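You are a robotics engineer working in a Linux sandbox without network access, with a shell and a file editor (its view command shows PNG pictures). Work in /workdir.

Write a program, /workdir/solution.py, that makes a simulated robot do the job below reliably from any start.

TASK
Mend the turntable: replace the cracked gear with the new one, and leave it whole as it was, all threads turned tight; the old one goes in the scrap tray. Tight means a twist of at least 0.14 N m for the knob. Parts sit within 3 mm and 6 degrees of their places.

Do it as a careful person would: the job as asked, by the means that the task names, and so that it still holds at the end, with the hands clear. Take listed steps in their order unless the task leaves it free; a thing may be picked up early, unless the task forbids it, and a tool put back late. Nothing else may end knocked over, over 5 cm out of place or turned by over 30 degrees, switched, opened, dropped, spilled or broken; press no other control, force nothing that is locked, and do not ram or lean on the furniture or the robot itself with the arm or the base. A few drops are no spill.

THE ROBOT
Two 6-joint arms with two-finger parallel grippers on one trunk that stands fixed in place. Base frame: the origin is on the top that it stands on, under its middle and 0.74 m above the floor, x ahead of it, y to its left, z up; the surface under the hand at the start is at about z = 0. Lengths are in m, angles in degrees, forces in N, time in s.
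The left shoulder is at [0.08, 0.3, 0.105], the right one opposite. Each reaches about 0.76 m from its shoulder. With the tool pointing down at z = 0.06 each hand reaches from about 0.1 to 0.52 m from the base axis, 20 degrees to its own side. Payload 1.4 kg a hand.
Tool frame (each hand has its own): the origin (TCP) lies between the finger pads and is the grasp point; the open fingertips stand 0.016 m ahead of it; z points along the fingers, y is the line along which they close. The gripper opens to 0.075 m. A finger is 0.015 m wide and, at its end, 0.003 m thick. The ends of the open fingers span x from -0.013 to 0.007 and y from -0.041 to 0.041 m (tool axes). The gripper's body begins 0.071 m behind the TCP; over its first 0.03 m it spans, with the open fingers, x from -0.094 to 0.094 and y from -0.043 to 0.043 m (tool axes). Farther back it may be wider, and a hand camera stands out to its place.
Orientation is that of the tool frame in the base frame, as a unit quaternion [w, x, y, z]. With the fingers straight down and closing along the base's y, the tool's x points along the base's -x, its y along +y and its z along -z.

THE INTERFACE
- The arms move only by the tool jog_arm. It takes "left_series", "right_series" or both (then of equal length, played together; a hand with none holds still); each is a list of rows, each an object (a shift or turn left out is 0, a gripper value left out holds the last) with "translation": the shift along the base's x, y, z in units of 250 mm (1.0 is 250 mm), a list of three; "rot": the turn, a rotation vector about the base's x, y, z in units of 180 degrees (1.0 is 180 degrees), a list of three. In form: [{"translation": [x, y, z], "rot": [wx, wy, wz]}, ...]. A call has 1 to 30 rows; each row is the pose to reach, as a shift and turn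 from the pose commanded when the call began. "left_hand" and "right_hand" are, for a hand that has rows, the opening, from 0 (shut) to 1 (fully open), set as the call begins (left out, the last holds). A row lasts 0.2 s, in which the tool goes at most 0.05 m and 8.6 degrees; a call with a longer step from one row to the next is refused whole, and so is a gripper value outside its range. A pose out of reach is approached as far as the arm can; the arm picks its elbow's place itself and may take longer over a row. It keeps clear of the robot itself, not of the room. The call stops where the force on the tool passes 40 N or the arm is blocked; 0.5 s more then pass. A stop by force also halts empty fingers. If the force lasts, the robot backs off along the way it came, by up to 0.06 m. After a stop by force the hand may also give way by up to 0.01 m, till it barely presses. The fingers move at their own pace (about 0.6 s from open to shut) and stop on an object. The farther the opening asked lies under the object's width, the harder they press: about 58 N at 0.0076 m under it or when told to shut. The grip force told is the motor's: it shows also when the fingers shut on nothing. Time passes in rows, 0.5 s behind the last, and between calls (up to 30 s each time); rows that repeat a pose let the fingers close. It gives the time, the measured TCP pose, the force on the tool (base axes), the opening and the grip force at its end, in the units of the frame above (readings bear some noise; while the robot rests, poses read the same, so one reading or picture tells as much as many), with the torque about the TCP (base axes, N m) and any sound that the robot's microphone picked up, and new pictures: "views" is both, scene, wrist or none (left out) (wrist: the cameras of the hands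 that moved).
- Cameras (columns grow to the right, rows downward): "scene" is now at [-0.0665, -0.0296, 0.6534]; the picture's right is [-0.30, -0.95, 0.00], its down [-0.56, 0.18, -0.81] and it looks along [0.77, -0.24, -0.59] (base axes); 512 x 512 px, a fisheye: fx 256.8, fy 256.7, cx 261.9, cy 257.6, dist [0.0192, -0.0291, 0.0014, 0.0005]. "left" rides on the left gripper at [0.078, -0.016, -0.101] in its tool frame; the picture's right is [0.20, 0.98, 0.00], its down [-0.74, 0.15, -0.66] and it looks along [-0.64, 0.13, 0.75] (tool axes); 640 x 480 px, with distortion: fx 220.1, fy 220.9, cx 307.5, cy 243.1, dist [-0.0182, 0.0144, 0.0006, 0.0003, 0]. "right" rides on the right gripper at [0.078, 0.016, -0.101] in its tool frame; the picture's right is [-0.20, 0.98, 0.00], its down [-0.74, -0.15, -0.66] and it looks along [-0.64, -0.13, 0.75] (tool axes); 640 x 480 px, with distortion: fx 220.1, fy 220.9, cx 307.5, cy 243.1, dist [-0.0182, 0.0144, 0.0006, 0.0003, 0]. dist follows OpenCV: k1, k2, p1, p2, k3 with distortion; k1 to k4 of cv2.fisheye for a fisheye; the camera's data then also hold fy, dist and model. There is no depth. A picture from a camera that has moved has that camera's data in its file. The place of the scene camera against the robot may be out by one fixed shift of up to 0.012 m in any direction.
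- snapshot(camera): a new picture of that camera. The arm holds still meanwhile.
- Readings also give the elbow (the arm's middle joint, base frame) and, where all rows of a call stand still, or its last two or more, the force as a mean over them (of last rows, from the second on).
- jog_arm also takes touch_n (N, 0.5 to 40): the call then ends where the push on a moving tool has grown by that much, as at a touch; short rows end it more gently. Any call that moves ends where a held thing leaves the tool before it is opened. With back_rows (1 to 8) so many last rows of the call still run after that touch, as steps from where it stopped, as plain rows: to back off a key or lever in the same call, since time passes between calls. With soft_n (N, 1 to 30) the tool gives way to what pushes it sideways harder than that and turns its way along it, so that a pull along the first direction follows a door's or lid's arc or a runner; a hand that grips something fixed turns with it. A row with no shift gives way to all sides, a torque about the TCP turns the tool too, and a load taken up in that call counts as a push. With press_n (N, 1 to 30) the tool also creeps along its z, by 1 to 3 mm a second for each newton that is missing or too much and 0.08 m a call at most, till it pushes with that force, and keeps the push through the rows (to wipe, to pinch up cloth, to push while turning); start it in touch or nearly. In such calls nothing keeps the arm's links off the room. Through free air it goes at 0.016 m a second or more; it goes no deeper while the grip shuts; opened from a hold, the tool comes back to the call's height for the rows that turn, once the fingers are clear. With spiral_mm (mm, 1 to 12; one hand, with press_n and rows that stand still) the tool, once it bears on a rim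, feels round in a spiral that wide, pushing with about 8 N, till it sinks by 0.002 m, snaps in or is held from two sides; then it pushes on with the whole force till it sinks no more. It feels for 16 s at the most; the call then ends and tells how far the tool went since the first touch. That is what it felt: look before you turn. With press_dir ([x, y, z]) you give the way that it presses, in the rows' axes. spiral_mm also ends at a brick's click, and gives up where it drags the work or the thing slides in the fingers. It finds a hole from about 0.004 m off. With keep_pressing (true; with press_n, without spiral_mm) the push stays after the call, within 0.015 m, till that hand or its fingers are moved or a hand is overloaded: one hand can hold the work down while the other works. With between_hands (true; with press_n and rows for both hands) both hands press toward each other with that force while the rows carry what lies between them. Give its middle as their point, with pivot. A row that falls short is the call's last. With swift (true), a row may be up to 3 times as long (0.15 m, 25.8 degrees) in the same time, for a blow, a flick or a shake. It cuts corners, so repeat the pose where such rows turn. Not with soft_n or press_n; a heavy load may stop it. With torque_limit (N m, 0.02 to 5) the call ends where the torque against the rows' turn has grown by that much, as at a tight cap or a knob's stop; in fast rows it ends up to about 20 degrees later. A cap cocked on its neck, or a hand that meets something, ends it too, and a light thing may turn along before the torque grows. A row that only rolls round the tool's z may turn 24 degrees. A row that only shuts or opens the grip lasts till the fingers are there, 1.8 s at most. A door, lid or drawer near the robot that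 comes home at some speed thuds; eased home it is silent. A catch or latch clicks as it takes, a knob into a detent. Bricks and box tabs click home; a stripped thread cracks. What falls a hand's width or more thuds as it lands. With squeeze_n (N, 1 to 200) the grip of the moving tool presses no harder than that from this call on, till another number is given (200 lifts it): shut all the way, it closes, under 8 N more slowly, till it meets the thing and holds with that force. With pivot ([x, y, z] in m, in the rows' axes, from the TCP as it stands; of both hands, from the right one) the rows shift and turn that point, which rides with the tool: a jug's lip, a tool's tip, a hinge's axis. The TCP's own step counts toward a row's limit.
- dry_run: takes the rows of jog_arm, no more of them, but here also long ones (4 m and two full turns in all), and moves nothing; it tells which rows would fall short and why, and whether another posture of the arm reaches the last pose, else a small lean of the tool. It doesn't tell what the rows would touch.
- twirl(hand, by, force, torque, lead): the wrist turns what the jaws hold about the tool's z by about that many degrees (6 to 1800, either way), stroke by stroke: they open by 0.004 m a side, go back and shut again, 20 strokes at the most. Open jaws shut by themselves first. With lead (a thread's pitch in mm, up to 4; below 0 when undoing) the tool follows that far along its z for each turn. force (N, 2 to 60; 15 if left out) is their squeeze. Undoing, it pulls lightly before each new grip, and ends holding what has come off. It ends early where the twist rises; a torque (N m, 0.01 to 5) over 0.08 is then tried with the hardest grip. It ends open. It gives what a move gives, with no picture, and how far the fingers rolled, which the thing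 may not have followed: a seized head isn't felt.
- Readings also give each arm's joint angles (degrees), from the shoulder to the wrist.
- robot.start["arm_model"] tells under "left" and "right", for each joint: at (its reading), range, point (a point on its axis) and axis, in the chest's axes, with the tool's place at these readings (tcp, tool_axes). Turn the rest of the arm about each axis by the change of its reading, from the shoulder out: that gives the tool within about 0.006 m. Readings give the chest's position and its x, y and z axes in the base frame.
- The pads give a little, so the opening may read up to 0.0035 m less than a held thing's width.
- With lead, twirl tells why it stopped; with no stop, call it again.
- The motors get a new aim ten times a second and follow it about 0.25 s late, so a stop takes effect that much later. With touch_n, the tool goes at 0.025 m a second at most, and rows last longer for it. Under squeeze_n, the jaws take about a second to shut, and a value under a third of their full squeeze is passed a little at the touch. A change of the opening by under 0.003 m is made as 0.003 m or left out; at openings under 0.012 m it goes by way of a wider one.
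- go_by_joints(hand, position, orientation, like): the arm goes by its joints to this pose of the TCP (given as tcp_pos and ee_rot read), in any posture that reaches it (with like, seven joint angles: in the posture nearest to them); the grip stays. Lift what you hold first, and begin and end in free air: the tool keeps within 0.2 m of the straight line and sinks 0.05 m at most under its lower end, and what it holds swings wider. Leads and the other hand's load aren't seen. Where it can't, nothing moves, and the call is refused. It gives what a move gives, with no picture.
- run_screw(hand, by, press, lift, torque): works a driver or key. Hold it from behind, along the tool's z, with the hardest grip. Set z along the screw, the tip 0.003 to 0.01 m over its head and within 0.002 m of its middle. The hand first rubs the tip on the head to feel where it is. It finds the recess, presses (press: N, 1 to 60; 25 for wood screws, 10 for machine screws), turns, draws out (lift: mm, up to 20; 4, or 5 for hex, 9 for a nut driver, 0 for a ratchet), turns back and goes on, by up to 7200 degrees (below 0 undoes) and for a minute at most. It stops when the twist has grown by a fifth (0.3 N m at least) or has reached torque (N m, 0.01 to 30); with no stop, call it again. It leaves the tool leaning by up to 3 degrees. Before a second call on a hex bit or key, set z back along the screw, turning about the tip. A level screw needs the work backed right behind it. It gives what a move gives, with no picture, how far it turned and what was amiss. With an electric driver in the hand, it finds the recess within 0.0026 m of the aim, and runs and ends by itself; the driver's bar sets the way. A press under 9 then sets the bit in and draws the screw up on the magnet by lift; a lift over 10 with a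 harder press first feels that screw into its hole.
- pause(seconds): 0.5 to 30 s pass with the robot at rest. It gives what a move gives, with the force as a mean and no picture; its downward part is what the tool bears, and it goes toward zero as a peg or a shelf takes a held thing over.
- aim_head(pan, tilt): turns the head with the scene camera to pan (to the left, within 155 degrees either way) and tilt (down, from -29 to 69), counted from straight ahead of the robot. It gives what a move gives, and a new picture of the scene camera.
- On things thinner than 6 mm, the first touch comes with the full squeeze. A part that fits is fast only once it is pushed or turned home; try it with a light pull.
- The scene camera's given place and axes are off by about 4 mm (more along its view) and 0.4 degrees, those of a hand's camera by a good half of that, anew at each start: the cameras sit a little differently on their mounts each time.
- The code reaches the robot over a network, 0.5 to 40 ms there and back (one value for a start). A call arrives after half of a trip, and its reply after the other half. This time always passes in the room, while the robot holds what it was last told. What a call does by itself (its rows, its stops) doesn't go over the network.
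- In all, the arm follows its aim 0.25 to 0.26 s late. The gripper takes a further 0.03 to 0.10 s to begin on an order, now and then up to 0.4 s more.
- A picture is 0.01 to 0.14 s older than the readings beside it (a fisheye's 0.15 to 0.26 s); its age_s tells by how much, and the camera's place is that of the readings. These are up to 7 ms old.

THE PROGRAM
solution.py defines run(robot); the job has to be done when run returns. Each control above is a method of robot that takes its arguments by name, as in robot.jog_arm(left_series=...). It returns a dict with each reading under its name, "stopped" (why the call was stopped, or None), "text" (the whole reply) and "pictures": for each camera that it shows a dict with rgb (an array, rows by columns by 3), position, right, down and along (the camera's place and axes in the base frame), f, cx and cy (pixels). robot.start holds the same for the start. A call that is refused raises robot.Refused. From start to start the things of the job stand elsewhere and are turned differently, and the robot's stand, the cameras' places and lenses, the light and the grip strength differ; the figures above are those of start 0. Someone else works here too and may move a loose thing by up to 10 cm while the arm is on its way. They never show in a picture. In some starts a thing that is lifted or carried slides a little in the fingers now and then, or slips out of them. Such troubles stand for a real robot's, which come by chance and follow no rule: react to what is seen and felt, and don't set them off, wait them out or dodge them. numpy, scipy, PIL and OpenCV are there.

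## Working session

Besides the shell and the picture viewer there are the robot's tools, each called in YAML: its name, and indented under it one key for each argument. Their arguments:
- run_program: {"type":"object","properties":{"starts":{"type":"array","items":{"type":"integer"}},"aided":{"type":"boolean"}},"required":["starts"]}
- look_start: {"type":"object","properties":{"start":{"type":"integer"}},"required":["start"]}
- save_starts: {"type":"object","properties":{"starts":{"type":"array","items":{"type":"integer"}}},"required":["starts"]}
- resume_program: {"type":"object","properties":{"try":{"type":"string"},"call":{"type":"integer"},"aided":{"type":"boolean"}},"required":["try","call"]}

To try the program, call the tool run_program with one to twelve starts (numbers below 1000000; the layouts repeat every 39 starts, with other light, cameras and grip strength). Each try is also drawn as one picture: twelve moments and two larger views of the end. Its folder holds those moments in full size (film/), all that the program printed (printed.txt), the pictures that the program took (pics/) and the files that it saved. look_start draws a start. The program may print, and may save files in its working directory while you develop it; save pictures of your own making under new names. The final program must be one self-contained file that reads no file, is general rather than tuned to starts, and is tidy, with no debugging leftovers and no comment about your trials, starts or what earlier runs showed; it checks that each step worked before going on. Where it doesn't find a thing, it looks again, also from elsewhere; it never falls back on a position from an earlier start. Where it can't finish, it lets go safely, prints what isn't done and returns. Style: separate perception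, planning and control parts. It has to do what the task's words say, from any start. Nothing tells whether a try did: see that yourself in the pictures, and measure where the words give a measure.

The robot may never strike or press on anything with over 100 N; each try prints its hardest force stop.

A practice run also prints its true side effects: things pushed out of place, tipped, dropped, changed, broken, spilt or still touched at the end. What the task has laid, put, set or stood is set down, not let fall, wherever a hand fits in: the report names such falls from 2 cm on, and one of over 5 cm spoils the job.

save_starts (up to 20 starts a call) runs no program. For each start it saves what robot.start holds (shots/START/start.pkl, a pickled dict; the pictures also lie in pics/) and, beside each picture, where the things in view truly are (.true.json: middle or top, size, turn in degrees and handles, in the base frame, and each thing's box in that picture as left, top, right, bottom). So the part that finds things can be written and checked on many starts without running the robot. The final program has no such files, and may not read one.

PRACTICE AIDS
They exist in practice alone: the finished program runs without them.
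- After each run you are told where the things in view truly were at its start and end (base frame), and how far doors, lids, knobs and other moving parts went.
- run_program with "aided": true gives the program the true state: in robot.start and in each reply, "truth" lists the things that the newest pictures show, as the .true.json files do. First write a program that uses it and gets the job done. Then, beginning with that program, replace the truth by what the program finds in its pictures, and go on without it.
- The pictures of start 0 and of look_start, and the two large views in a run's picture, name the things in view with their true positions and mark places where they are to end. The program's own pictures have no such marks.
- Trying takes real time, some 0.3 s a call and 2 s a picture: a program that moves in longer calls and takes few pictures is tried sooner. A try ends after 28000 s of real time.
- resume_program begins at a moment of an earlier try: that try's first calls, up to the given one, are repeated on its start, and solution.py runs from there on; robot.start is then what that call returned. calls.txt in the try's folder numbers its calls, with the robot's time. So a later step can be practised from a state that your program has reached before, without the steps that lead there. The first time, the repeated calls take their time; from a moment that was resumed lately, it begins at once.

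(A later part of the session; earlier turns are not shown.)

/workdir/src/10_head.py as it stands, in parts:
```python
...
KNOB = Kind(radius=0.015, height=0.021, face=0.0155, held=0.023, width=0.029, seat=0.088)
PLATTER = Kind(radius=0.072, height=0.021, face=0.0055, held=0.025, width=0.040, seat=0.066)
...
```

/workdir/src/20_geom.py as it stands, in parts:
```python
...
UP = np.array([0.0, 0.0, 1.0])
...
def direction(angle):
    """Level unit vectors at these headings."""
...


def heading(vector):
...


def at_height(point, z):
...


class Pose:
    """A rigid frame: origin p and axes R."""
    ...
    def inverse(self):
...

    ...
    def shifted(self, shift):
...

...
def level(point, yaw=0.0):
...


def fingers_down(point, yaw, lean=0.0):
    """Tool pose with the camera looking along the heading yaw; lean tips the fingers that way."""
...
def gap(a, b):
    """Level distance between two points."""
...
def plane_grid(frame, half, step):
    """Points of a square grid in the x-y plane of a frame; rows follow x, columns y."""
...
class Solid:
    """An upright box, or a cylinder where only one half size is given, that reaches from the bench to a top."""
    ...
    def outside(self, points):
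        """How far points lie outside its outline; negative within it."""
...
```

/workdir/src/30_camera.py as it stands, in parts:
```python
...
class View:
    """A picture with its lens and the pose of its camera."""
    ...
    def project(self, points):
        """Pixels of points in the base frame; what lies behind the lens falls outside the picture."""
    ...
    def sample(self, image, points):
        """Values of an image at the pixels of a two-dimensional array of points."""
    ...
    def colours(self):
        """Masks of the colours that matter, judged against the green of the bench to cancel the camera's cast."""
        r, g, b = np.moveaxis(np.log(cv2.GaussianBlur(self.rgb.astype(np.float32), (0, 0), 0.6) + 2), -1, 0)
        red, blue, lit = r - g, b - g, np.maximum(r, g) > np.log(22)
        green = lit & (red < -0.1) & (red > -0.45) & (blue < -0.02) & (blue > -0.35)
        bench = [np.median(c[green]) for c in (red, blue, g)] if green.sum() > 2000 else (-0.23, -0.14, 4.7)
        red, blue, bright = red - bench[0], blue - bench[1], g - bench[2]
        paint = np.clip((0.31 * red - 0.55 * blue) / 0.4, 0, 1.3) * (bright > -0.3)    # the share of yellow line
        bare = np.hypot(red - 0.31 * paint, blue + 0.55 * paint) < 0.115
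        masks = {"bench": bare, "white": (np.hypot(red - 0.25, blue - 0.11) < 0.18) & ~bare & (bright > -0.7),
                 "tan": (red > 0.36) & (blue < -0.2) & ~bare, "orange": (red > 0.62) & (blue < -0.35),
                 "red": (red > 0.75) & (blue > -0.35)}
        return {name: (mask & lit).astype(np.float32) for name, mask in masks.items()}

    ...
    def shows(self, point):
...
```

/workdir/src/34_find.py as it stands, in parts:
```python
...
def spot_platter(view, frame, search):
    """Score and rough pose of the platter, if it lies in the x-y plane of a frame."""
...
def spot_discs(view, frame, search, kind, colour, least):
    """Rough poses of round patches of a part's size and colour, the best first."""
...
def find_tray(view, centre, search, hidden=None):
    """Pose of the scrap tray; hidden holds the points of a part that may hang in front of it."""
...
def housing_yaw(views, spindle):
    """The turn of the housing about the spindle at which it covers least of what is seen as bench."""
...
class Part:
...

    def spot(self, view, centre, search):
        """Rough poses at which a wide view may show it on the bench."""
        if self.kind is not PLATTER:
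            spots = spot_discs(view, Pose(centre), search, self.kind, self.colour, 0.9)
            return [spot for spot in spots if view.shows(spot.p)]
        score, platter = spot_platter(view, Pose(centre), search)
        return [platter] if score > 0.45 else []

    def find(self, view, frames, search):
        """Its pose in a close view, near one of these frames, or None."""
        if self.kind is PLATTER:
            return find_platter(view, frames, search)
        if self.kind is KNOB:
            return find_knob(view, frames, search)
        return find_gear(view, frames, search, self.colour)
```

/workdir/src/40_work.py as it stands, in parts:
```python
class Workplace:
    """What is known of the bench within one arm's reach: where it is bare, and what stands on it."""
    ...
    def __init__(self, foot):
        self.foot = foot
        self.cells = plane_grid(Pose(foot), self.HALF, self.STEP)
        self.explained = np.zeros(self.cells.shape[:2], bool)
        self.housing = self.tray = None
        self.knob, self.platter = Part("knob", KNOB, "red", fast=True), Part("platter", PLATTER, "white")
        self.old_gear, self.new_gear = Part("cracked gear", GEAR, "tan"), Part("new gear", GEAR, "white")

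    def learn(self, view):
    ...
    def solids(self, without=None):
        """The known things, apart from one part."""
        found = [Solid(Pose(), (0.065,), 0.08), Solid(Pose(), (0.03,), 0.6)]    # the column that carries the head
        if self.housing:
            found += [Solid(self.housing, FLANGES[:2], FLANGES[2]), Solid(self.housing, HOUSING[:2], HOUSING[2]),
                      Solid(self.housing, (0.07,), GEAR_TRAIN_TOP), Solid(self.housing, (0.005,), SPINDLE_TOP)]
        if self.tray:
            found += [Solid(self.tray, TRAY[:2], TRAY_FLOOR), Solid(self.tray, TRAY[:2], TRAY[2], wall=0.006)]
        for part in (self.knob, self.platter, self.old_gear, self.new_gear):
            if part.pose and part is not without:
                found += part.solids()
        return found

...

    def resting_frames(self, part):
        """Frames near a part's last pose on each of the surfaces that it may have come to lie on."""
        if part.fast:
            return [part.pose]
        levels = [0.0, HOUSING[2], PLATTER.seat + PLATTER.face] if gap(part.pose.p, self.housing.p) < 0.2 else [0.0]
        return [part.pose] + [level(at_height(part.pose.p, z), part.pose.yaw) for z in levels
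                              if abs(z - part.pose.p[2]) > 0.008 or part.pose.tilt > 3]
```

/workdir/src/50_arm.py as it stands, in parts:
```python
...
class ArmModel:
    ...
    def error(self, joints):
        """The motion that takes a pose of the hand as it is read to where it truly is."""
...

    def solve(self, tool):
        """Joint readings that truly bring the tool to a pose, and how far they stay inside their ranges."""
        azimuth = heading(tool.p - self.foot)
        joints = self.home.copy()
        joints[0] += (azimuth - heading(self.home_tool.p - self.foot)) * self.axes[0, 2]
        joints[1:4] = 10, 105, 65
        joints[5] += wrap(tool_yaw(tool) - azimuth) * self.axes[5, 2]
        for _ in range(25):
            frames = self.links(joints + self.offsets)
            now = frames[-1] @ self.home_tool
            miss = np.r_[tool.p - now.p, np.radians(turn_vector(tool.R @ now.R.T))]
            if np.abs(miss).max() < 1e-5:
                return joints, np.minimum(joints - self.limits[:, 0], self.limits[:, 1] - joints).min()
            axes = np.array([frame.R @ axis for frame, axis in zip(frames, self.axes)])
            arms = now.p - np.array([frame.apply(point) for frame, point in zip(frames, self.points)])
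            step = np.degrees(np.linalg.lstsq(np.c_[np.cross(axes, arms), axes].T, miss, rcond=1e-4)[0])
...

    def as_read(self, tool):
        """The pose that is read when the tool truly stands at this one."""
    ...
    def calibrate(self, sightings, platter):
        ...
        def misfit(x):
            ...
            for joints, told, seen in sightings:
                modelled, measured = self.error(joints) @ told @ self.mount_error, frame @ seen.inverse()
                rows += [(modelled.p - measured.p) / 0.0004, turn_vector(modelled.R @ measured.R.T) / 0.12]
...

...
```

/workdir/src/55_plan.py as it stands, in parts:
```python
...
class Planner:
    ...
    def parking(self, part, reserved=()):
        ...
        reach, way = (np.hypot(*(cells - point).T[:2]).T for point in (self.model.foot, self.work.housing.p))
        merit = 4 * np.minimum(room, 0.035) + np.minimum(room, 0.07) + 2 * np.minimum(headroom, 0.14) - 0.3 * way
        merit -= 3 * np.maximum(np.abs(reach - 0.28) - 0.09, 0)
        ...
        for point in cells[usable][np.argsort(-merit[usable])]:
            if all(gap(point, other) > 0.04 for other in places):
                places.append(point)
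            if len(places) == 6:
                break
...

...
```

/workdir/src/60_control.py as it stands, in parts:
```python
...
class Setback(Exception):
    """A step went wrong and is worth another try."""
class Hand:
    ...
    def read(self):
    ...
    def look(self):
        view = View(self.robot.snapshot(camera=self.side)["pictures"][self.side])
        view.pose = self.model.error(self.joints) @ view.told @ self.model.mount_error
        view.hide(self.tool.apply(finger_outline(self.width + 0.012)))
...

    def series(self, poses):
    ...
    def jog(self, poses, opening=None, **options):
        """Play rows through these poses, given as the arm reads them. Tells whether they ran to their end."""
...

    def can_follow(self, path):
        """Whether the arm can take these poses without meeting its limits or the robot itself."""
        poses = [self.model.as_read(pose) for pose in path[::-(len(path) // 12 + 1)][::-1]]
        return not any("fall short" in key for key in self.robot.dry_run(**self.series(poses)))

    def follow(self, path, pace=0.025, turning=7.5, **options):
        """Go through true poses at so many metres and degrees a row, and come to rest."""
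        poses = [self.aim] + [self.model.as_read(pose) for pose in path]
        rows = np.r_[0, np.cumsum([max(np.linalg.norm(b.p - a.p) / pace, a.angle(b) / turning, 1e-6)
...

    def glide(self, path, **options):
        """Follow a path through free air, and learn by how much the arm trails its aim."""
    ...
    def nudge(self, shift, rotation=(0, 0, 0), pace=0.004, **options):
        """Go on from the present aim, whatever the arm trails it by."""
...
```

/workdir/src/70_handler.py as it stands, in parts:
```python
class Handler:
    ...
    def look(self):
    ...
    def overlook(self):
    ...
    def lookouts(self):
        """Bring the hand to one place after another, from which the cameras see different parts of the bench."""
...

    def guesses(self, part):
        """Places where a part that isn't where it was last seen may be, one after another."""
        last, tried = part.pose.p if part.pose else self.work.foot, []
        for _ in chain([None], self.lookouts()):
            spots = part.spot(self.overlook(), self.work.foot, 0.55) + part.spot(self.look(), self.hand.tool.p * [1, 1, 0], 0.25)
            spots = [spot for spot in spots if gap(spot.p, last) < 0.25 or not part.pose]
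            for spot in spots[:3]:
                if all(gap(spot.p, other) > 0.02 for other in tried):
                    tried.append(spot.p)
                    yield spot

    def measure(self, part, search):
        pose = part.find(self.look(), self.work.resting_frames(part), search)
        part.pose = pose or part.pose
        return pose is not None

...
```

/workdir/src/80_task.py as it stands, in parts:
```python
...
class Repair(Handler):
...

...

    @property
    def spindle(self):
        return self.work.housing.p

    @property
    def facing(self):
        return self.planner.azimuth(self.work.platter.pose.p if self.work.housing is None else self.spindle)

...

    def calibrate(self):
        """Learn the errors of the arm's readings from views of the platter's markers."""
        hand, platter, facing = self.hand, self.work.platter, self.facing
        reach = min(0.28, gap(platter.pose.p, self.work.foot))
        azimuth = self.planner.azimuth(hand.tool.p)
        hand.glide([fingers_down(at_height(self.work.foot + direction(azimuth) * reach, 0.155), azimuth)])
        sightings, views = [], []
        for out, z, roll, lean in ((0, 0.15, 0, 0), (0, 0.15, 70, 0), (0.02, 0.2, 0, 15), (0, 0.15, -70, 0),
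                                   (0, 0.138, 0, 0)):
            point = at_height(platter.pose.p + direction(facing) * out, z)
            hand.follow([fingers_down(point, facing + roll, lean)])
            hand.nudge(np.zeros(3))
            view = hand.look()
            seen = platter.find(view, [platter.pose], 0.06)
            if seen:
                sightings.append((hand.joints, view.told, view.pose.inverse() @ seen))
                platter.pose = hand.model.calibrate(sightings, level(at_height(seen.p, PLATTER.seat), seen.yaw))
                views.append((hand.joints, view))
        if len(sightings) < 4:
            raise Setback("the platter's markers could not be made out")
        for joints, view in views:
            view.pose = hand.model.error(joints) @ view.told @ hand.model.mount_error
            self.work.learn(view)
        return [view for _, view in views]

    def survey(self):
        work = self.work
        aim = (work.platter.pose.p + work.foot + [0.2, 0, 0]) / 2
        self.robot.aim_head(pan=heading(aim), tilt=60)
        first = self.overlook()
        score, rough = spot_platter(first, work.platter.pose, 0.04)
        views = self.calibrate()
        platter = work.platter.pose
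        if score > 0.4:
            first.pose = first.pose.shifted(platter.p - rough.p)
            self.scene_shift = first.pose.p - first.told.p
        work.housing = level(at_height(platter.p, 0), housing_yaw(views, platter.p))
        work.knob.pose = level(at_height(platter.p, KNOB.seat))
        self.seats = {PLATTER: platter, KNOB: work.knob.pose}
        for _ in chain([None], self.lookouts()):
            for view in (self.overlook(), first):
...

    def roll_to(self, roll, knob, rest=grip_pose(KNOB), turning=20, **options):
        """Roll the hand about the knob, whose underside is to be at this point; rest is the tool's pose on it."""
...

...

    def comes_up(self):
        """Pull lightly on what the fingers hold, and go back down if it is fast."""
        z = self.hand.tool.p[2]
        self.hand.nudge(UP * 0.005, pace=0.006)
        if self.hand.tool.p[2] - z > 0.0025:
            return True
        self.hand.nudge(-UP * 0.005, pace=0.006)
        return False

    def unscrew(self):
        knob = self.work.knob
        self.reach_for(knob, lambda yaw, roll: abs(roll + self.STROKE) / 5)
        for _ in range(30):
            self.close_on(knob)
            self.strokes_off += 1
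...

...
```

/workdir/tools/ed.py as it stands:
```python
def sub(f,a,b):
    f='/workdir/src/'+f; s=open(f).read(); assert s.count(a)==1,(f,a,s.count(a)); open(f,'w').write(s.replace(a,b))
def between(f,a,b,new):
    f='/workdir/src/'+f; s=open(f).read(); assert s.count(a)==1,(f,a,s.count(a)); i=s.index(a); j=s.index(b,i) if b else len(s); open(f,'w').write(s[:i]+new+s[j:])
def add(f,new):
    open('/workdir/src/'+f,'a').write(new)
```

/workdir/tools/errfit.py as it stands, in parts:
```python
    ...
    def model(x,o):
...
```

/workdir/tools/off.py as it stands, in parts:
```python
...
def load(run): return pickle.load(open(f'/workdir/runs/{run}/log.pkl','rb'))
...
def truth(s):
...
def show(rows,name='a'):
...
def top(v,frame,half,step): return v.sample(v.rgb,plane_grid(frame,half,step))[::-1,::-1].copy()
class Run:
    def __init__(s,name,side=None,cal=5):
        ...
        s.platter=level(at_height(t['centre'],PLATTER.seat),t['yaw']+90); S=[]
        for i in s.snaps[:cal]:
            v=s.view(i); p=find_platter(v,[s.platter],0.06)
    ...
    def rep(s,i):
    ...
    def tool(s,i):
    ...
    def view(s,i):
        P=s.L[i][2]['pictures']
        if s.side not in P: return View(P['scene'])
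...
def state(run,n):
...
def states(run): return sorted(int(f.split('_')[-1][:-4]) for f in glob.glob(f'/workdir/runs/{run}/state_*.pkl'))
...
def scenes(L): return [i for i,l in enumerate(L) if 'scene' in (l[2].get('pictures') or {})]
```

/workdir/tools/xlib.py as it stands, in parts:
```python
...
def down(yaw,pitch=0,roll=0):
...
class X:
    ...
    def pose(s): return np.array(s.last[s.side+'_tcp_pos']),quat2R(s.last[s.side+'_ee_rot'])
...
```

View /workdir/view/a.png

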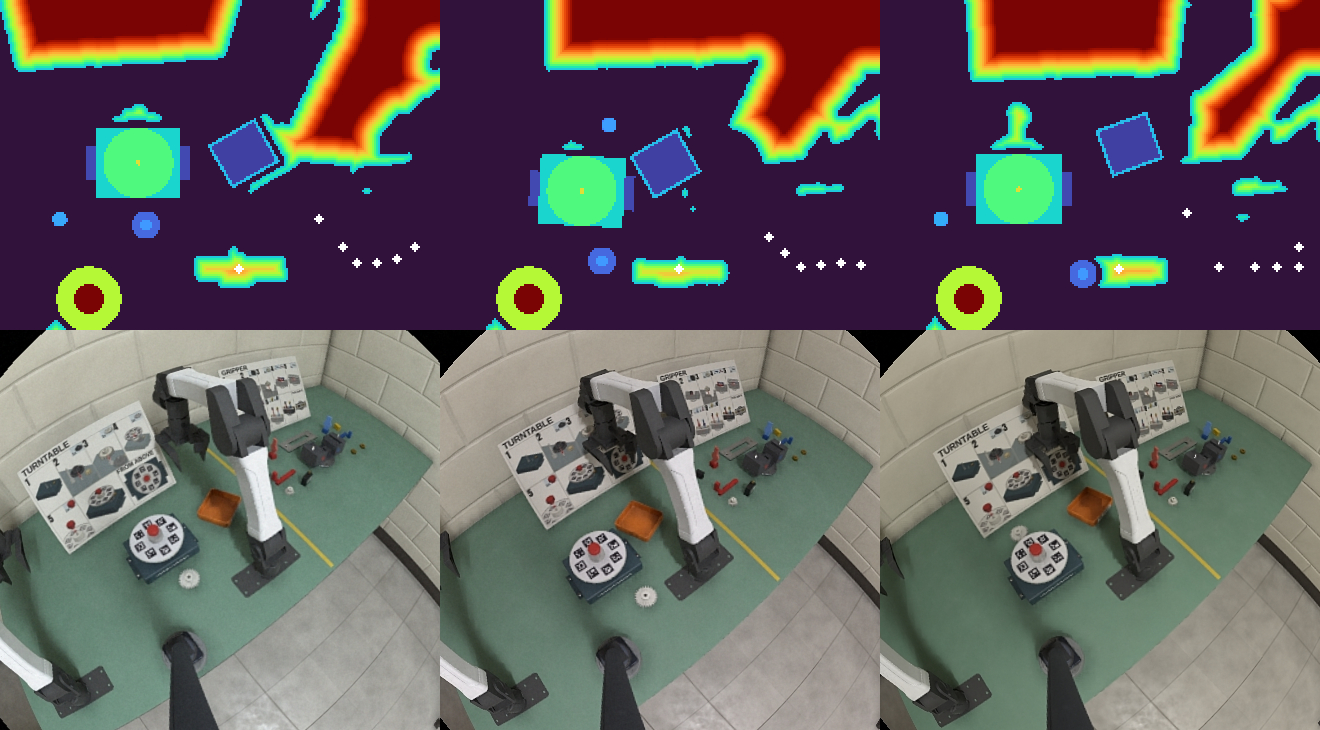

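```bash
cd /workdir && python3 - <<'EOF'
exec(open('/workdir/tools/off.py').read())
run='023_start4'; L=load(run); sc=scenes(L); job=state(run,states(run)[3])
v=View(L[sc[2]][2]['pictures']['scene']); v.pose=v.told.shifted(job.scene_shift)
im=cv2.resize(v.rgb,None,fx=3,fy=3,interpolation=cv2.INTER_CUBIC)
for t in L[sc[2]][2]['truth']:
    if 'centre' in t:
        u=v.project(np.array(t['centre']))*3+1; cv2.circle(im,tuple(int(a) for a in u),3,(255,0,255),-1); cv2.putText(im,t['name'],tuple(int(a)+4 for a in u),0,0.4,(255,255,0))
        print(t['name'],t['centre'],t.get('size'))
f=Pose([0.25,-0.45,0]); tp=top(v,f,0.3,0.001); b=v.sample(v.colours['bench'],plane_grid(f,0.3,0.001))[::-1,::-1]
show([[im[300:900,700:1400],tp*(0.5+0.5*np.clip(1-b,0,1))[...,None]*1.3]])
EOF
```

```text
new gear [0.369, -0.099, 0.01] [0.056, 0.056, 0.02]
marker platter [0.227, -0.1, 0.077] [0.144, 0.14, 0.021]
knob [0.227, -0.1, 0.098] [0.03, 0.03, 0.021]
scrap tray [0.309, -0.319, 0.014] [0.11, 0.1, 0.028]
leaflet [0.537, -0.207, 0.133] [0.42, 0.193, 0.265]
rubber pad [0.317, -0.535, 0.012] [0.016, 0.027, 0.024]
gripper finger [0.327, -0.615, 0.043] [0.022, 0.034, 0.086]
toothed rack [0.232, -0.576, 0.017] [0.1, 0.036, 0.034]
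pinion [0.167, -0.54, 0.009] [0.032, 0.031, 0.018]
servo [0.165, -0.62, 0.025] [0.04, 0.02, 0.049]
```

View /workdir/view/a.png

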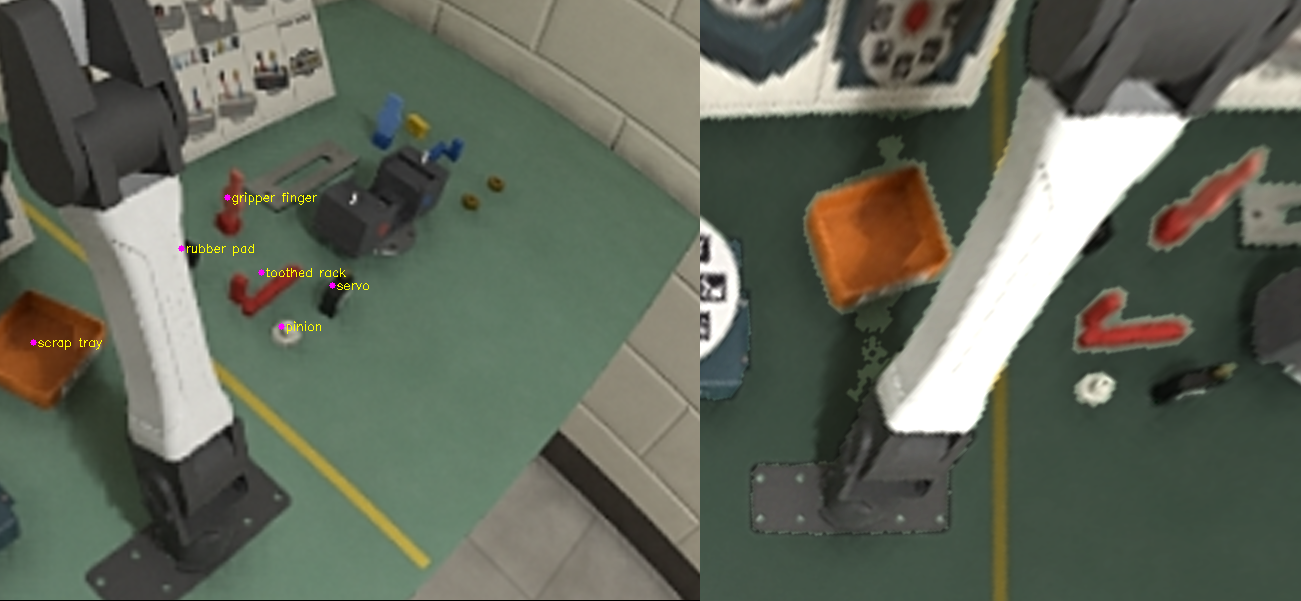

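```bash
cd /workdir && python3 - <<'EOF'
exec(open('/workdir/tools/off.py').read())
import collections
for run in sorted(os.listdir('runs')):
    if not run.startswith(('021','023')): continue
    L=load(run); out=[]
    for i in range(2,len(L)-1):
        n,kw,r=L[i]
        sd=[k[:-7] for k in kw if k.endswith('_series')]
        if n=='jog_arm' and L[i-1][0]=='jog_arm' and L[i-1][1].get('swift') and abs(kw[sd[0]+'_series'][-1]['translation'][2]-0.02)<1e-6:
            sd=sd[0]; p=L[i-1][2]; nx=L[i+1][1].get(sd+'_series'); fast=bool(nx) and abs(nx[-1]['translation'][2]+0.02)<1e-6
            out.append(((r[sd+'_tcp_pos'][2]-p[sd+'_tcp_pos'][2])*1e3,p[sd+'_contact_force'][2],r[sd+'_contact_force'][2],fast))
    a=np.array(out[:11]); print(run[-8:],'fast dz %.1f..%.1f F0 %.0f F1 %.0f |'%(a[:,0].min(),a[:,0].max(),a[:,1].mean(),a[:,2].mean()),' '.join('%.1f(%.0f>%.0f)%s'%(d,f0,f1,'F' if f else '') for d,f0,f1,f in out[11:17]))
EOF
```

```text
_start10 fast dz 0.4..0.9 F0 2 F1 -15 | 0.7(0>-15)F 3.1(6>-2) 3.2(2>-4) 0.5(1>-18)F
_start11 fast dz 0.5..1.1 F0 1 F1 -16 | 0.7(1>-18)F 4.2(2>-3)
_start12 fast dz 0.5..1.0 F0 0 F1 -13 | 0.9(0>-12)F 2.4(2>-2)F 5.0(-1>-3)
_start13 fast dz 0.5..1.1 F0 2 F1 -16 | 0.9(1>-14)F 3.7(2>-2) 2.9(4>-2) 0.5(-0>-20)F
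_start14 fast dz 0.4..1.1 F0 0 F1 -16 | 0.9(-0>-18)F 4.6(1>-4) 2.9(4>-4) 0.8(3>-15)F
1_start2 fast dz 0.3..1.1 F0 1 F1 -16 | 0.8(1>-17)F 3.2(5>-2)
1_start4 fast dz 0.5..0.9 F0 1 F1 -15 | 1.0(-0>-17)F 3.8(2>-3)
1_start5 fast dz 0.5..0.9 F0 3 F1 -13 | 1.1(2>-14)F 3.1(4>-3) 0.8(1>-15)F
1_start6 fast dz 0.4..0.9 F0 3 F1 -15 | 0.8(2>-16)F 2.6(6>-3) 0.8(-7>-22)F
1_start9 fast dz 0.5..1.1 F0 2 F1 -14 | 0.7(0>-15)F 3.3(5>-3) 3.0(4>-3) 2.7(5>-2) 3.0(2>-1) 2.8(5>-3)
_start12 fast dz 0.5..1.0 F0 1 F1 -12 | 0.6(2>-10)F 2.9(3>-2) 0.6(4>-12)F
_start15 fast dz 0.5..1.0 F0 1 F1 -16 | 1.0(-0>-17)F 3.7(2>-3)
_start16 fast dz 0.5..1.1 F0 1 F1 -17 | 0.9(2>-14)F 3.6(2>-3) 3.2(5>-4) 3.6(5>-3) 0.7(1>-20)F
_start17 fast dz 0.4..1.0 F0 1 F1 -15 | 0.6(2>-15)F 3.0(5>-3) 0.9(3>-17)F
_start18 fast dz 0.5..1.0 F0 0 F1 -18 | 1.0(0>-20)F 3.6(2>-3) 3.3(5>-3) 0.8(5>-14)F
_start19 fast dz 0.5..1.0 F0 1 F1 -16 | 0.9(1>-18)F 3.0(3>-3) 2.0(6>-3)F
_start20 fast dz 0.5..1.0 F0 -0 F1 -17 | 1.0(-2>-17)F 3.8(1>-4) 0.6(6>-12)F
_start21 fast dz 0.4..1.1 F0 2 F1 -15 | 0.9(0>-14)F 2.0(4>-3)F 3.5(4>-4) 0.6(-1>-17)F
_start22 fast dz 0.5..1.1 F0 2 F1 -14 | 0.8(0>-15)F 2.6(7>-3) 0.8(-0>-22)F
_start23 fast dz 0.3..1.0 F0 1 F1 -16 | 0.8(3>-14)F 3.0(6>-2) 0.7(1>-18)F
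_start24 fast dz 0.5..1.0 F0 2 F1 -11 | 0.8(0>-11)F 2.5(3>-3)F 3.8(4>-3) 0.8(-2>-21)F
3_start4 fast dz 0.5..1.0 F0 1 F1 -15 | 0.9(-2>-21)F 3.6(2>-3)
```

```bash
cd /workdir && for r in $(ls runs | grep -E '^02[13]'); do echo -n "${r:4} "; grep '> grip' runs/$r/dev.txt | sed -E 's/> grip (.)[a-z ]* (True|False) \[([^]]*)\].*/\1\2 \3/; s/True//; s/False/!/' | awk '{printf "%s(%.0f,%.0f,%.0f|%.0f) ", $1,$2,$3,$4,$7}' | cut -c1-200; echo; done | grep -v '^$'; grep -h -oE '(sound|heard|thud|click)[^;]{0,40}' runs/02[13]*/dev.txt | sort | uniq -c
```

```text
start10 k(1,-0,23|0) k(1,0,23|0) p(0,0,25|0) p(-0,0,25|0) c!(1,0,29|0) n(1,-0,26|2) p(1,0,24|-1) p(1,0,24|-1) k(0,-0,23|0) 
start11 k(0,0,23|0) k(0,-0,23|0) p(0,-0,25|-0) p(-0,0,25|-0) c(0,0,29|0) n(1,-0,26|-0) n(-0,-0,28|-0) n(-1,0,29|0) n(-1,0,28|0) n(-1,0,29|-0) n(-1,0,30|-0) 
start12 
start13 k(2,2,23|0) k(2,0,23|0) p(0,-0,25|0) p(-0,1,25|0) c(1,0,28|1) n(3,0,28|-0) p(0,0,24|-1) k(0,1,23|0) 
start14 k(1,0,23|0) k(1,-0,23|0) p(1,0,24|0) p(0,0,24|0) c(0,0,27|1) n(2,-0,26|-1) p(1,0,26|-0) k(-0,0,23|0) 
start2 k(2,-0,23|0) k(1,-1,23|0) p(0,-1,24|0) p(1,-1,24|0) c!(-1,0,28|-1) n!(-0,0,28|0) n!(1,0,28|0) n!(1,0,28|0) n!(1,0,28|0) n(-0,-0,29|0) n(-1,-1,28|1) 
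start4 k(-1,-0,23|0) k(0,0,23|0) k(-0,0,24|0) k(-0,0,24|0) 
start5 k(2,1,23|0) k(3,-0,23|0) p(1,-1,25|0) p(2,-0,25|0) c(0,-1,28|1) n(2,-1,27|1) n!(0,0,27|-0) n(0,-1,28|-1) n(1,-2,29|1) n(0,-1,27|1) p(0,-1,25|-1) k(-1,0,22|0) 
start6 k(5,-0,23|0) k(4,-1,23|0) p(-0,-0,26|0) p(-1,-0,26|0) c!(1,0,29|0) n(2,-1,28|1) p(2,-1,24|0) k(2,-0,23|0) 
start9 k(4,-0,23|0) k(3,-1,23|0) p(-1,-1,24|0) p(-0,-1,24|0) c(1,-1,29|1) n(0,-1,28|1) n!(0,0,28|-0) n!(0,0,29|-0) p(-0,-1,24|-0) k(2,0,22|0) 
start12 k(-0,-0,23|0) k(0,0,23|0) p(1,1,26|0) p(0,0,26|0) c(1,0,28|1) n(1,1,27|0) p(2,1,24|-0) k(1,-0,23|0) 
start15 k(1,0,23|0) k(2,0,23|0) p(1,0,25|0) p(1,0,25|0) p(1,0,26|0) p(1,0,25|0) p(1,0,25|0) p(1,0,25|0) p(1,0,25|0) p(1,0,25|0) p(1,0,25|0) p(1,0,25|0) p(1,0,25|0) p(1,0,25|0) 
start16 k(2,-1,23|0) k(0,-0,23|0) p(-0,-1,26|0) p(3,-1,26|0) c(-0,-1,29|-0) n(1,-1,28|0) p(0,-0,26|-1) k(3,-1,22|0) 
start17 k(3,1,23|0) k(4,0,23|0) p(-0,-0,24|-0) p(-0,0,24|0) c(-0,0,28|0) n(1,-1,28|-2) p(0,-0,25|-1) k(0,1,22|0) 
start18 k(-1,0,23|0) k(1,-0,23|0) p(0,0,25|0) p(0,-1,25|0) p(0,-1,25|0) c(1,0,28|0) n(1,1,27|1) p(2,1,24|1) k(-1,0,22|0) 
start19 k(0,0,23|0) k(0,0,23|0) p(0,0,25|0) p(-0,1,24|0) c(1,0,29|0) n(2,1,28|1) p(-1,0,24|-0) k(0,-0,23|-0) 
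start20 k(-0,-0,23|0) k(-0,0,23|0) p(-1,0,26|0) p(0,-0,26|0) c(1,0,28|1) n(-0,0,27|-1) p(1,0,24|0) k(0,-0,22|0) 
start21 k(0,0,23|0) k(0,-1,23|0) p(0,-1,22|-0) p(1,-0,22|-0) c(0,-1,29|1) n(2,-1,27|2) p(-0,-1,24|-0) k(0,-0,22|0) 
start22 k(3,0,23|0) k(4,-0,23|0) p(-0,-0,25|-0) p(-0,0,25|-0) c(-1,0,29|-1) n(0,-0,28|2) p(1,0,24|-1) k(0,0,23|0) 
start23 k(-1,-0,23|0) k(-2,0,23|0) p(1,1,26|0) p(2,1,27|0) c(2,1,27|1) n(2,1,28|-1) p(-0,1,24|-0) k(0,-1,23|-0) 
start24 k(1,2,23|0) k(1,0,23|0) p(-0,1,25|-0) p(-1,1,25|-0) c(1,1,28|1) n(1,2,26|2) p(-1,1,23|-0) k(-0,1,23|0) 
start4 k(1,-0,23|0) k(2,1,23|0) p(0,1,23|0) p(1,-0,24|0) c(1,1,28|0) 
```

```bash
cd /workdir && cat > /tmp/e1.py <<'EOF'
exec(open('/workdir/tools/ed.py').read())
sub('30_camera.py','masks = {"bench": bare, "white": (np.hypot(red - 0.25, blue - 0.11) < 0.18) & ~bare & (bright > -0.7),\n                 "tan"','masks = {"bench": bare & (bright > -0.9),\n                 "white": (np.hypot(red - 0.25, blue - 0.11) < 0.18) & ~bare & (bright > -0.7),\n                 "tan"')
between('80_task.py','    def comes_up(','    def unscrew','''    def comes_up(self):
        """Pull lightly on what the fingers hold till it rises or pulls back; if it is fast, go back down."""
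        hand = self.hand
        rest, z = hand.aim, hand.tool.p[2]
        for pull in (0.005, 0.003, 0.003, 0.003):
            hand.nudge(UP * pull, pace=0.006)
            if hand.tool.p[2] - z > 0.0035:
                return True
            if hand.lift < -8 and hand.tool.p[2] - z < 0.3 * (hand.aim.p - rest.p)[2]:
                break
        hand.jog([rest, rest])
        return False

''')
sub('60_control.py','''    @property
    def twist(self):''','''    @property
    def lift(self):
        """The upward force on the tool."""
        return self.reply[self.side + "_contact_force"][2]

    @property
    def twist(self):''')
EOF
python3 /tmp/e1.py; python3 - <<'EOF'
exec(open('/workdir/tools/off.py').read())
rows=[[],[],[]]
for run in ('023_start15','023_start20','023_start4','021_start13'):
    L=load(run); sc=scenes(L); sd='left' if '13' in run else 'right'
    snaps=[i for i,l in enumerate(L) if l[0]=='snapshot' and l[1]['camera']==sd]
    for r,p in zip(rows,(L[sc[2]][2]['pictures']['scene'],L[0][2]['pictures'][sd],L[snaps[0]][2]['pictures'][sd])):
        v=View(p); im=v.rgb.astype(float)*1.2; m=v.colours['bench']>0; im[m]=im[m]*0.5+[0,0,110]
        r.append(cv2.resize(im,(360,360 if v.fisheye else 270),interpolation=cv2.INTER_AREA))
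show(rows)
EOF
```

```text
(no output)
```

View /workdir/view/a.png

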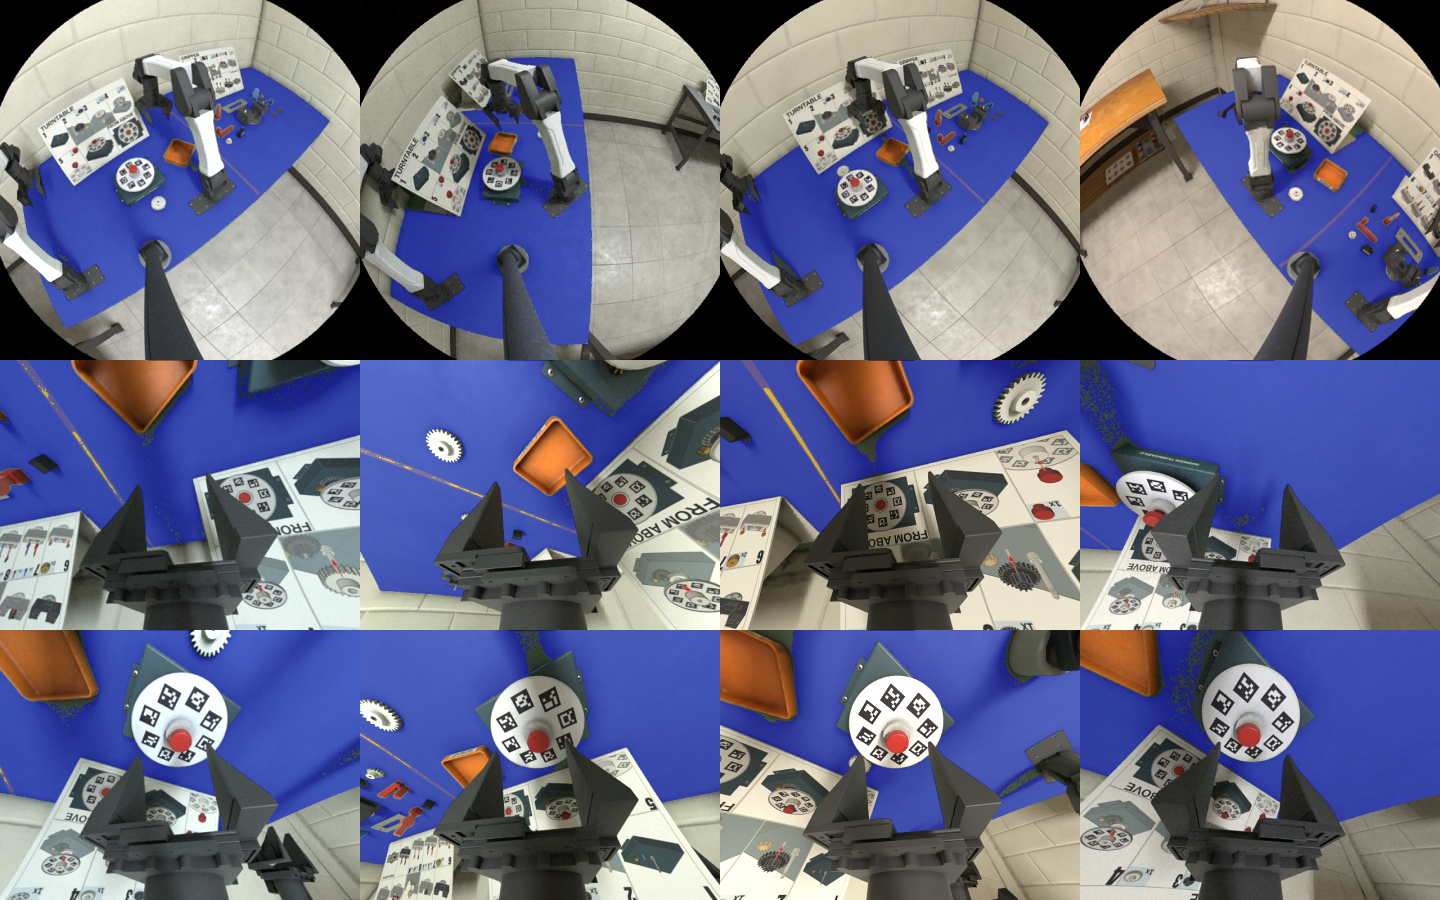

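```bash
cd /workdir && cat > /tmp/e1.py <<'EOF'
exec(open('/workdir/tools/ed.py').read())
sub('40_work.py','''        self.housing = self.tray = None
''','''        self.robot_parts = [Solid(Pose(), (0.065,), 0.08), Solid(Pose(), (0.03,), 0.6),
                            Solid(Pose(foot), (0.04, 0.1), 0.012), Solid(Pose(foot), (0.04,), 0.06)]
        self.housing = self.tray = None
''')
sub('40_work.py','''found = [Solid(Pose(), (0.065,), 0.08), Solid(Pose(), (0.03,), 0.6)]    # the column that carries the head''','found = list(self.robot_parts)')
sub('40_work.py','''    def resting_frames(''','''    def spots(self, part, view):
        """Rough poses at which a wide view may show a part on the bench."""
        centre, search = (self.foot, 0.55) if view.fisheye else (at_height(view.pose.p, 0), 0.3)
        return [spot for spot in part.spot(view, centre, search)
                if view.shows(spot.p) and all(solid.outside(spot.p) > 0 for solid in self.robot_parts)]

    def resting_frames(''')
between('34_find.py','    def spot(self, view','    def find(self','''    def spot(self, view, centre, search):
        if self.kind is not PLATTER:
            return spot_discs(view, Pose(centre), search, self.kind, self.colour, 0.9)[:3]
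        score, platter = spot_platter(view, Pose(centre), search)
        return [platter] if score > 0.45 else []

''')
between('70_handler.py','    def guesses(','    def measure(','''    def guesses(self, part):
        """Places where a part that isn't where it was last seen may be, one after another.

        The knob bears no pattern to tell it from other red things, so it is sought only near that place.
        """
        last, tried = part.pose.p, []
        for _ in chain([None], self.lookouts()):
            spots = self.work.spots(part, self.overlook()) + self.work.spots(part, self.look())
            for spot in sorted(spots, key=lambda spot: gap(spot.p, last) > 0.15):
                if all(gap(spot.p, p) > 0.02 for p in tried) and (part.kind is not KNOB or gap(spot.p, last) < 0.25):
                    tried.append(spot.p)
                    yield spot

''')
between('60_control.py','    def can_follow(','    def follow(','''    def can_follow(self, path):
        """Whether the arm can take these poses without meeting its limits or the robot itself."""
        if any(self.model.solve(pose)[1] < 0 for pose in path[:0:-1]):
            return False
        poses = [self.model.as_read(pose) for pose in path[::-(len(path) // 12 + 1)][::-1]]
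        return not any("fall short" in key for key in self.robot.dry_run(**self.series(poses)))

''')
sub('55_plan.py','merit = 4 * np.minimum(room, 0.035) + np.minimum(room, 0.07) + 2 * np.minimum(headroom, 0.14) - 0.3 * way','merit = 4 * np.minimum(room, 0.025) + np.minimum(room, 0.05) + 2 * np.minimum(headroom, 0.14) - 0.6 * way')
sub('55_plan.py','''            if all(gap(point, other) > 0.04 for other in places):
                places.append(point)
            if len(places) == 6:''','''            if all(gap(point, other) > 0.06 for other in places):
                places.append(point)
            if len(places) == 8:''')
between('80_task.py','    def calibrate(','    def roll_to(','''    def calibrate(self):
        """Learn the errors of the arm's readings from views of the platter's markers; returns all the views taken."""
        hand, platter, facing = self.hand, self.work.platter, self.facing
        reach = min(0.28, gap(platter.pose.p, self.work.foot))
        azimuth = self.planner.azimuth(hand.tool.p)
        sightings, views = [], [(hand.joints, hand.look())]
        hand.glide([fingers_down(at_height(self.work.foot + direction(azimuth) * reach, 0.155), azimuth)])
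        views.append((hand.joints, hand.look()))
        for out, z, roll, lean in ((0, 0.15, 0, 0), (0, 0.15, 70, 0), (0.02, 0.2, 0, 15), (0, 0.15, -70, 0),
                                   (0, 0.138, 0, 0)):
            point = at_height(platter.pose.p + direction(facing) * out, z)
            hand.follow([fingers_down(point, facing + roll, lean)])
            hand.nudge(np.zeros(3))
            view = hand.look()
            views.append((hand.joints, view))
            seen = platter.find(view, [platter.pose], 0.06)
            if seen:
                sightings.append((hand.joints, view.told, view.pose.inverse() @ seen))
                platter.pose = hand.model.calibrate(sightings, level(at_height(seen.p, PLATTER.seat), seen.yaw))
        if len(sightings) < 4:
            raise Setback("the platter's markers could not be made out")
        for joints, view in views:
            view.pose = hand.model.camera(joints, view.told)
            self.work.learn(view)
        return [view for _, view in views]

    def spot_new_gear(self, views):
        """Its pose by its teeth where a hand's view shows them, or else by its size and colour."""
        gear = self.work.new_gear
        poses = (spot if view.fisheye else gear.find(view, [spot], 0.02)
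                 for view in views for spot in self.work.spots(gear, view))
        return next(filter(None, poses), None)

    def survey(self):
        work = self.work
        aim = (work.platter.pose.p + work.foot + [0.2, 0, 0]) / 2
        self.robot.aim_head(pan=heading(aim), tilt=60)
        first = self.overlook()
        score, rough = spot_platter(first, work.platter.pose, 0.04)
        views = self.calibrate()
        platter = work.platter.pose
        if score > 0.4:
            first.pose = first.pose.shifted(platter.p - rough.p)
            self.scene_shift = first.pose.p - first.told.p
        work.housing = level(at_height(platter.p, 0), housing_yaw(views, platter.p))
        work.knob.pose = level(at_height(platter.p, KNOB.seat))
        self.seats = {PLATTER: platter, KNOB: work.knob.pose}
        for views in chain([views], ([self.look()] for _ in self.lookouts())):
            scene = self.overlook()
            work.tray = work.tray or find_tray(scene, work.foot, 0.55) or find_tray(first, work.foot, 0.55)
            work.new_gear.pose = work.new_gear.pose or self.spot_new_gear(views + [scene, first])
            if work.tray and work.new_gear.pose:
                return
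        raise Setback("the scrap tray or the new gear is nowhere to be seen")

''')
sub('50_arm.py','''    def solve(self, tool):''','''    def camera(self, joints, told):
        """Where the hand's camera truly is."""
        return self.error(joints) @ told @ self.mount_error

    def solve(self, tool):''')
sub('50_arm.py','modelled, measured = self.error(joints) @ told @ self.mount_error, frame','modelled, measured = self.camera(joints, told), frame')
sub('60_control.py','view.pose = self.model.error(self.joints) @ view.told @ self.model.mount_error','view.pose = self.model.camera(self.joints, view.told)')
EOF
python3 /tmp/e1.py; sed -i 's/for i in s.snaps\[:cal\]:/for i in s.snaps[(2 if int(name[:3])>23 else 0):][:cal]:/' tools/off.py; tools/mk.sh tools/x6.py; python3 tools/lint.py; cat > tools/rep.sh <<'EOF'
#!/bin/bash
# short report of a batch: tools/rep.sh 024
cd /workdir/runs
for d in $(ls -d $1_* | sort -V); do echo "== $d: $(tail -1 $d/printed.txt | cut -c1-100) | taps $(grep -c 'series=10 \[' $d/dev.txt) dry $(grep -c dry_run $d/dev.txt) touch8 $(grep -c 'touch_n=8' $d/dev.txt) $(grep -oE '(sound|heard|left the tool)[^;]{0,30}' $d/dev.txt | sort | uniq -c | tr '\n' ' ')"; grep -E 'SETBACK' $d/dev.txt | cut -c1-120 | uniq -f3 -c | head -8; done
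EOF
```

```text
built
undefined set() set()
unused [] []
long [1232, 1344] lines 1380
```

```bash
cd /workdir && cat > /tmp/t1.py <<'EOF'
exec(open('/workdir/tools/off.py').read())
import time
for run in sorted(os.listdir('runs')):
    if not run.startswith(('021','023')): continue
    R=Run(run); job=state(run,states(run)[0]); job.work.robot_parts=Workplace(job.work.foot).robot_parts
    t=truth(int(run.split('start')[1])%39); g=np.array(t['new gear']['centre'])
    out=[]; t0=time.time()
    for i in [0]+R.snaps[:5]:
        v=R.view(i); sp=job.work.spots(job.work.new_gear,v); p=job.spot_new_gear([v])
        out.append('%d:%s'%(len(sp),'%.0f,%.0f'%(gap(p.p,g)*1e3,p.p[2]*1e3) if p else '-'))
    sc=scenes(R.L)
    for i in sc[2:4]:
        v=View(R.L[i][2]['pictures']['scene']); out.append('S'+','.join('%.0f'%(gap(s.p,g)*1e3) for s in job.work.spots(job.work.new_gear,v)))
    print(run,*out,'%.1fs'%(time.time()-t0))
EOF
python3 /tmp/t1.py
```

```text
021_start10 0:- 1:11,-2 0:- 0:- 1:9,-1 1:11,-3 S S5 0.6s
021_start11 1:20,1 1:21,0 0:- 0:- 0:- 1:20,-2 S S9 0.5s
021_start12 0:- 0:- 1:2,-1 0:- 1:3,-1 0:- S3,424 S3,424 0.4s
021_start13 0:- 0:- 0:- 0:- 1:6,-1 0:- S6,484 S6,482 0.3s
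021_start14 0:- 0:- 1:20,-2 0:- 1:19,-2 0:- S1,398,730 S1,398,730 0.4s
021_start2 0:- 1:- 0:- 0:- 1:1,2 1:- S S4 0.4s
021_start4 1:7,-2 0:- 1:7,-1 1:5,0 0:- 0:- S3,749,447 S749,447 0.5s
021_start5 0:- 1:3,0 0:- 0:- 0:- 1:3,-1 S10,575,569 S12,575,569 0.4s
021_start6 1:6,-1 1:4,-2 0:- 0:- 1:4,-1 1:2,-2 S4 S2 0.5s
021_start9 0:- 0:- 0:- 0:- 1:5,1 0:- S4,642,484 S4,641,507 0.4s
023_start12 0:- 0:- 1:3,-1 0:- 1:3,-0 0:- S3,424 S3,424 0.4s
023_start15 0:- 0:- 1:6,0 0:- 1:6,-2 0:- S11,345 S10,345 0.4s
023_start16 1:4,-1 1:6,-1 0:- 0:- 0:- 1:5,-2 S12 S11 0.5s
023_start17 0:- 0:- 1:14,0 0:- 1:14,0 0:- S7 S7,439 0.4s
023_start18 0:- 0:- 1:14,-1 0:- 1:12,-2 0:- S4,752 S4,752 0.4s
023_start19 0:- 0:- 0:- 0:- 1:10,2 0:- S14 S12,535 0.3s
023_start20 1:12,0 1:11,-1 0:- 0:- 0:- 0:- S S5 0.4s
023_start21 0:- 1:19,-2 0:- 0:- 1:19,-1 0:- S4,535,583 S4,537,586 0.4s
023_start22 0:- 0:- 0:- 0:- 1:8,0 1:11,-0 S304,8 S10 0.4s
023_start23 0:- 0:- 1:10,-2 0:- 1:11,-2 0:- S7,425 S7,425 0.3s
023_start24 0:- 1:7,1 0:- 0:- 0:- 1:9,1 S4,645,490 S6,646,490 0.4s
023_start4 1:8,-2 0:- 1:7,-1 1:7,1 0:- 0:- S4,747,447 S747,447 0.4s
```

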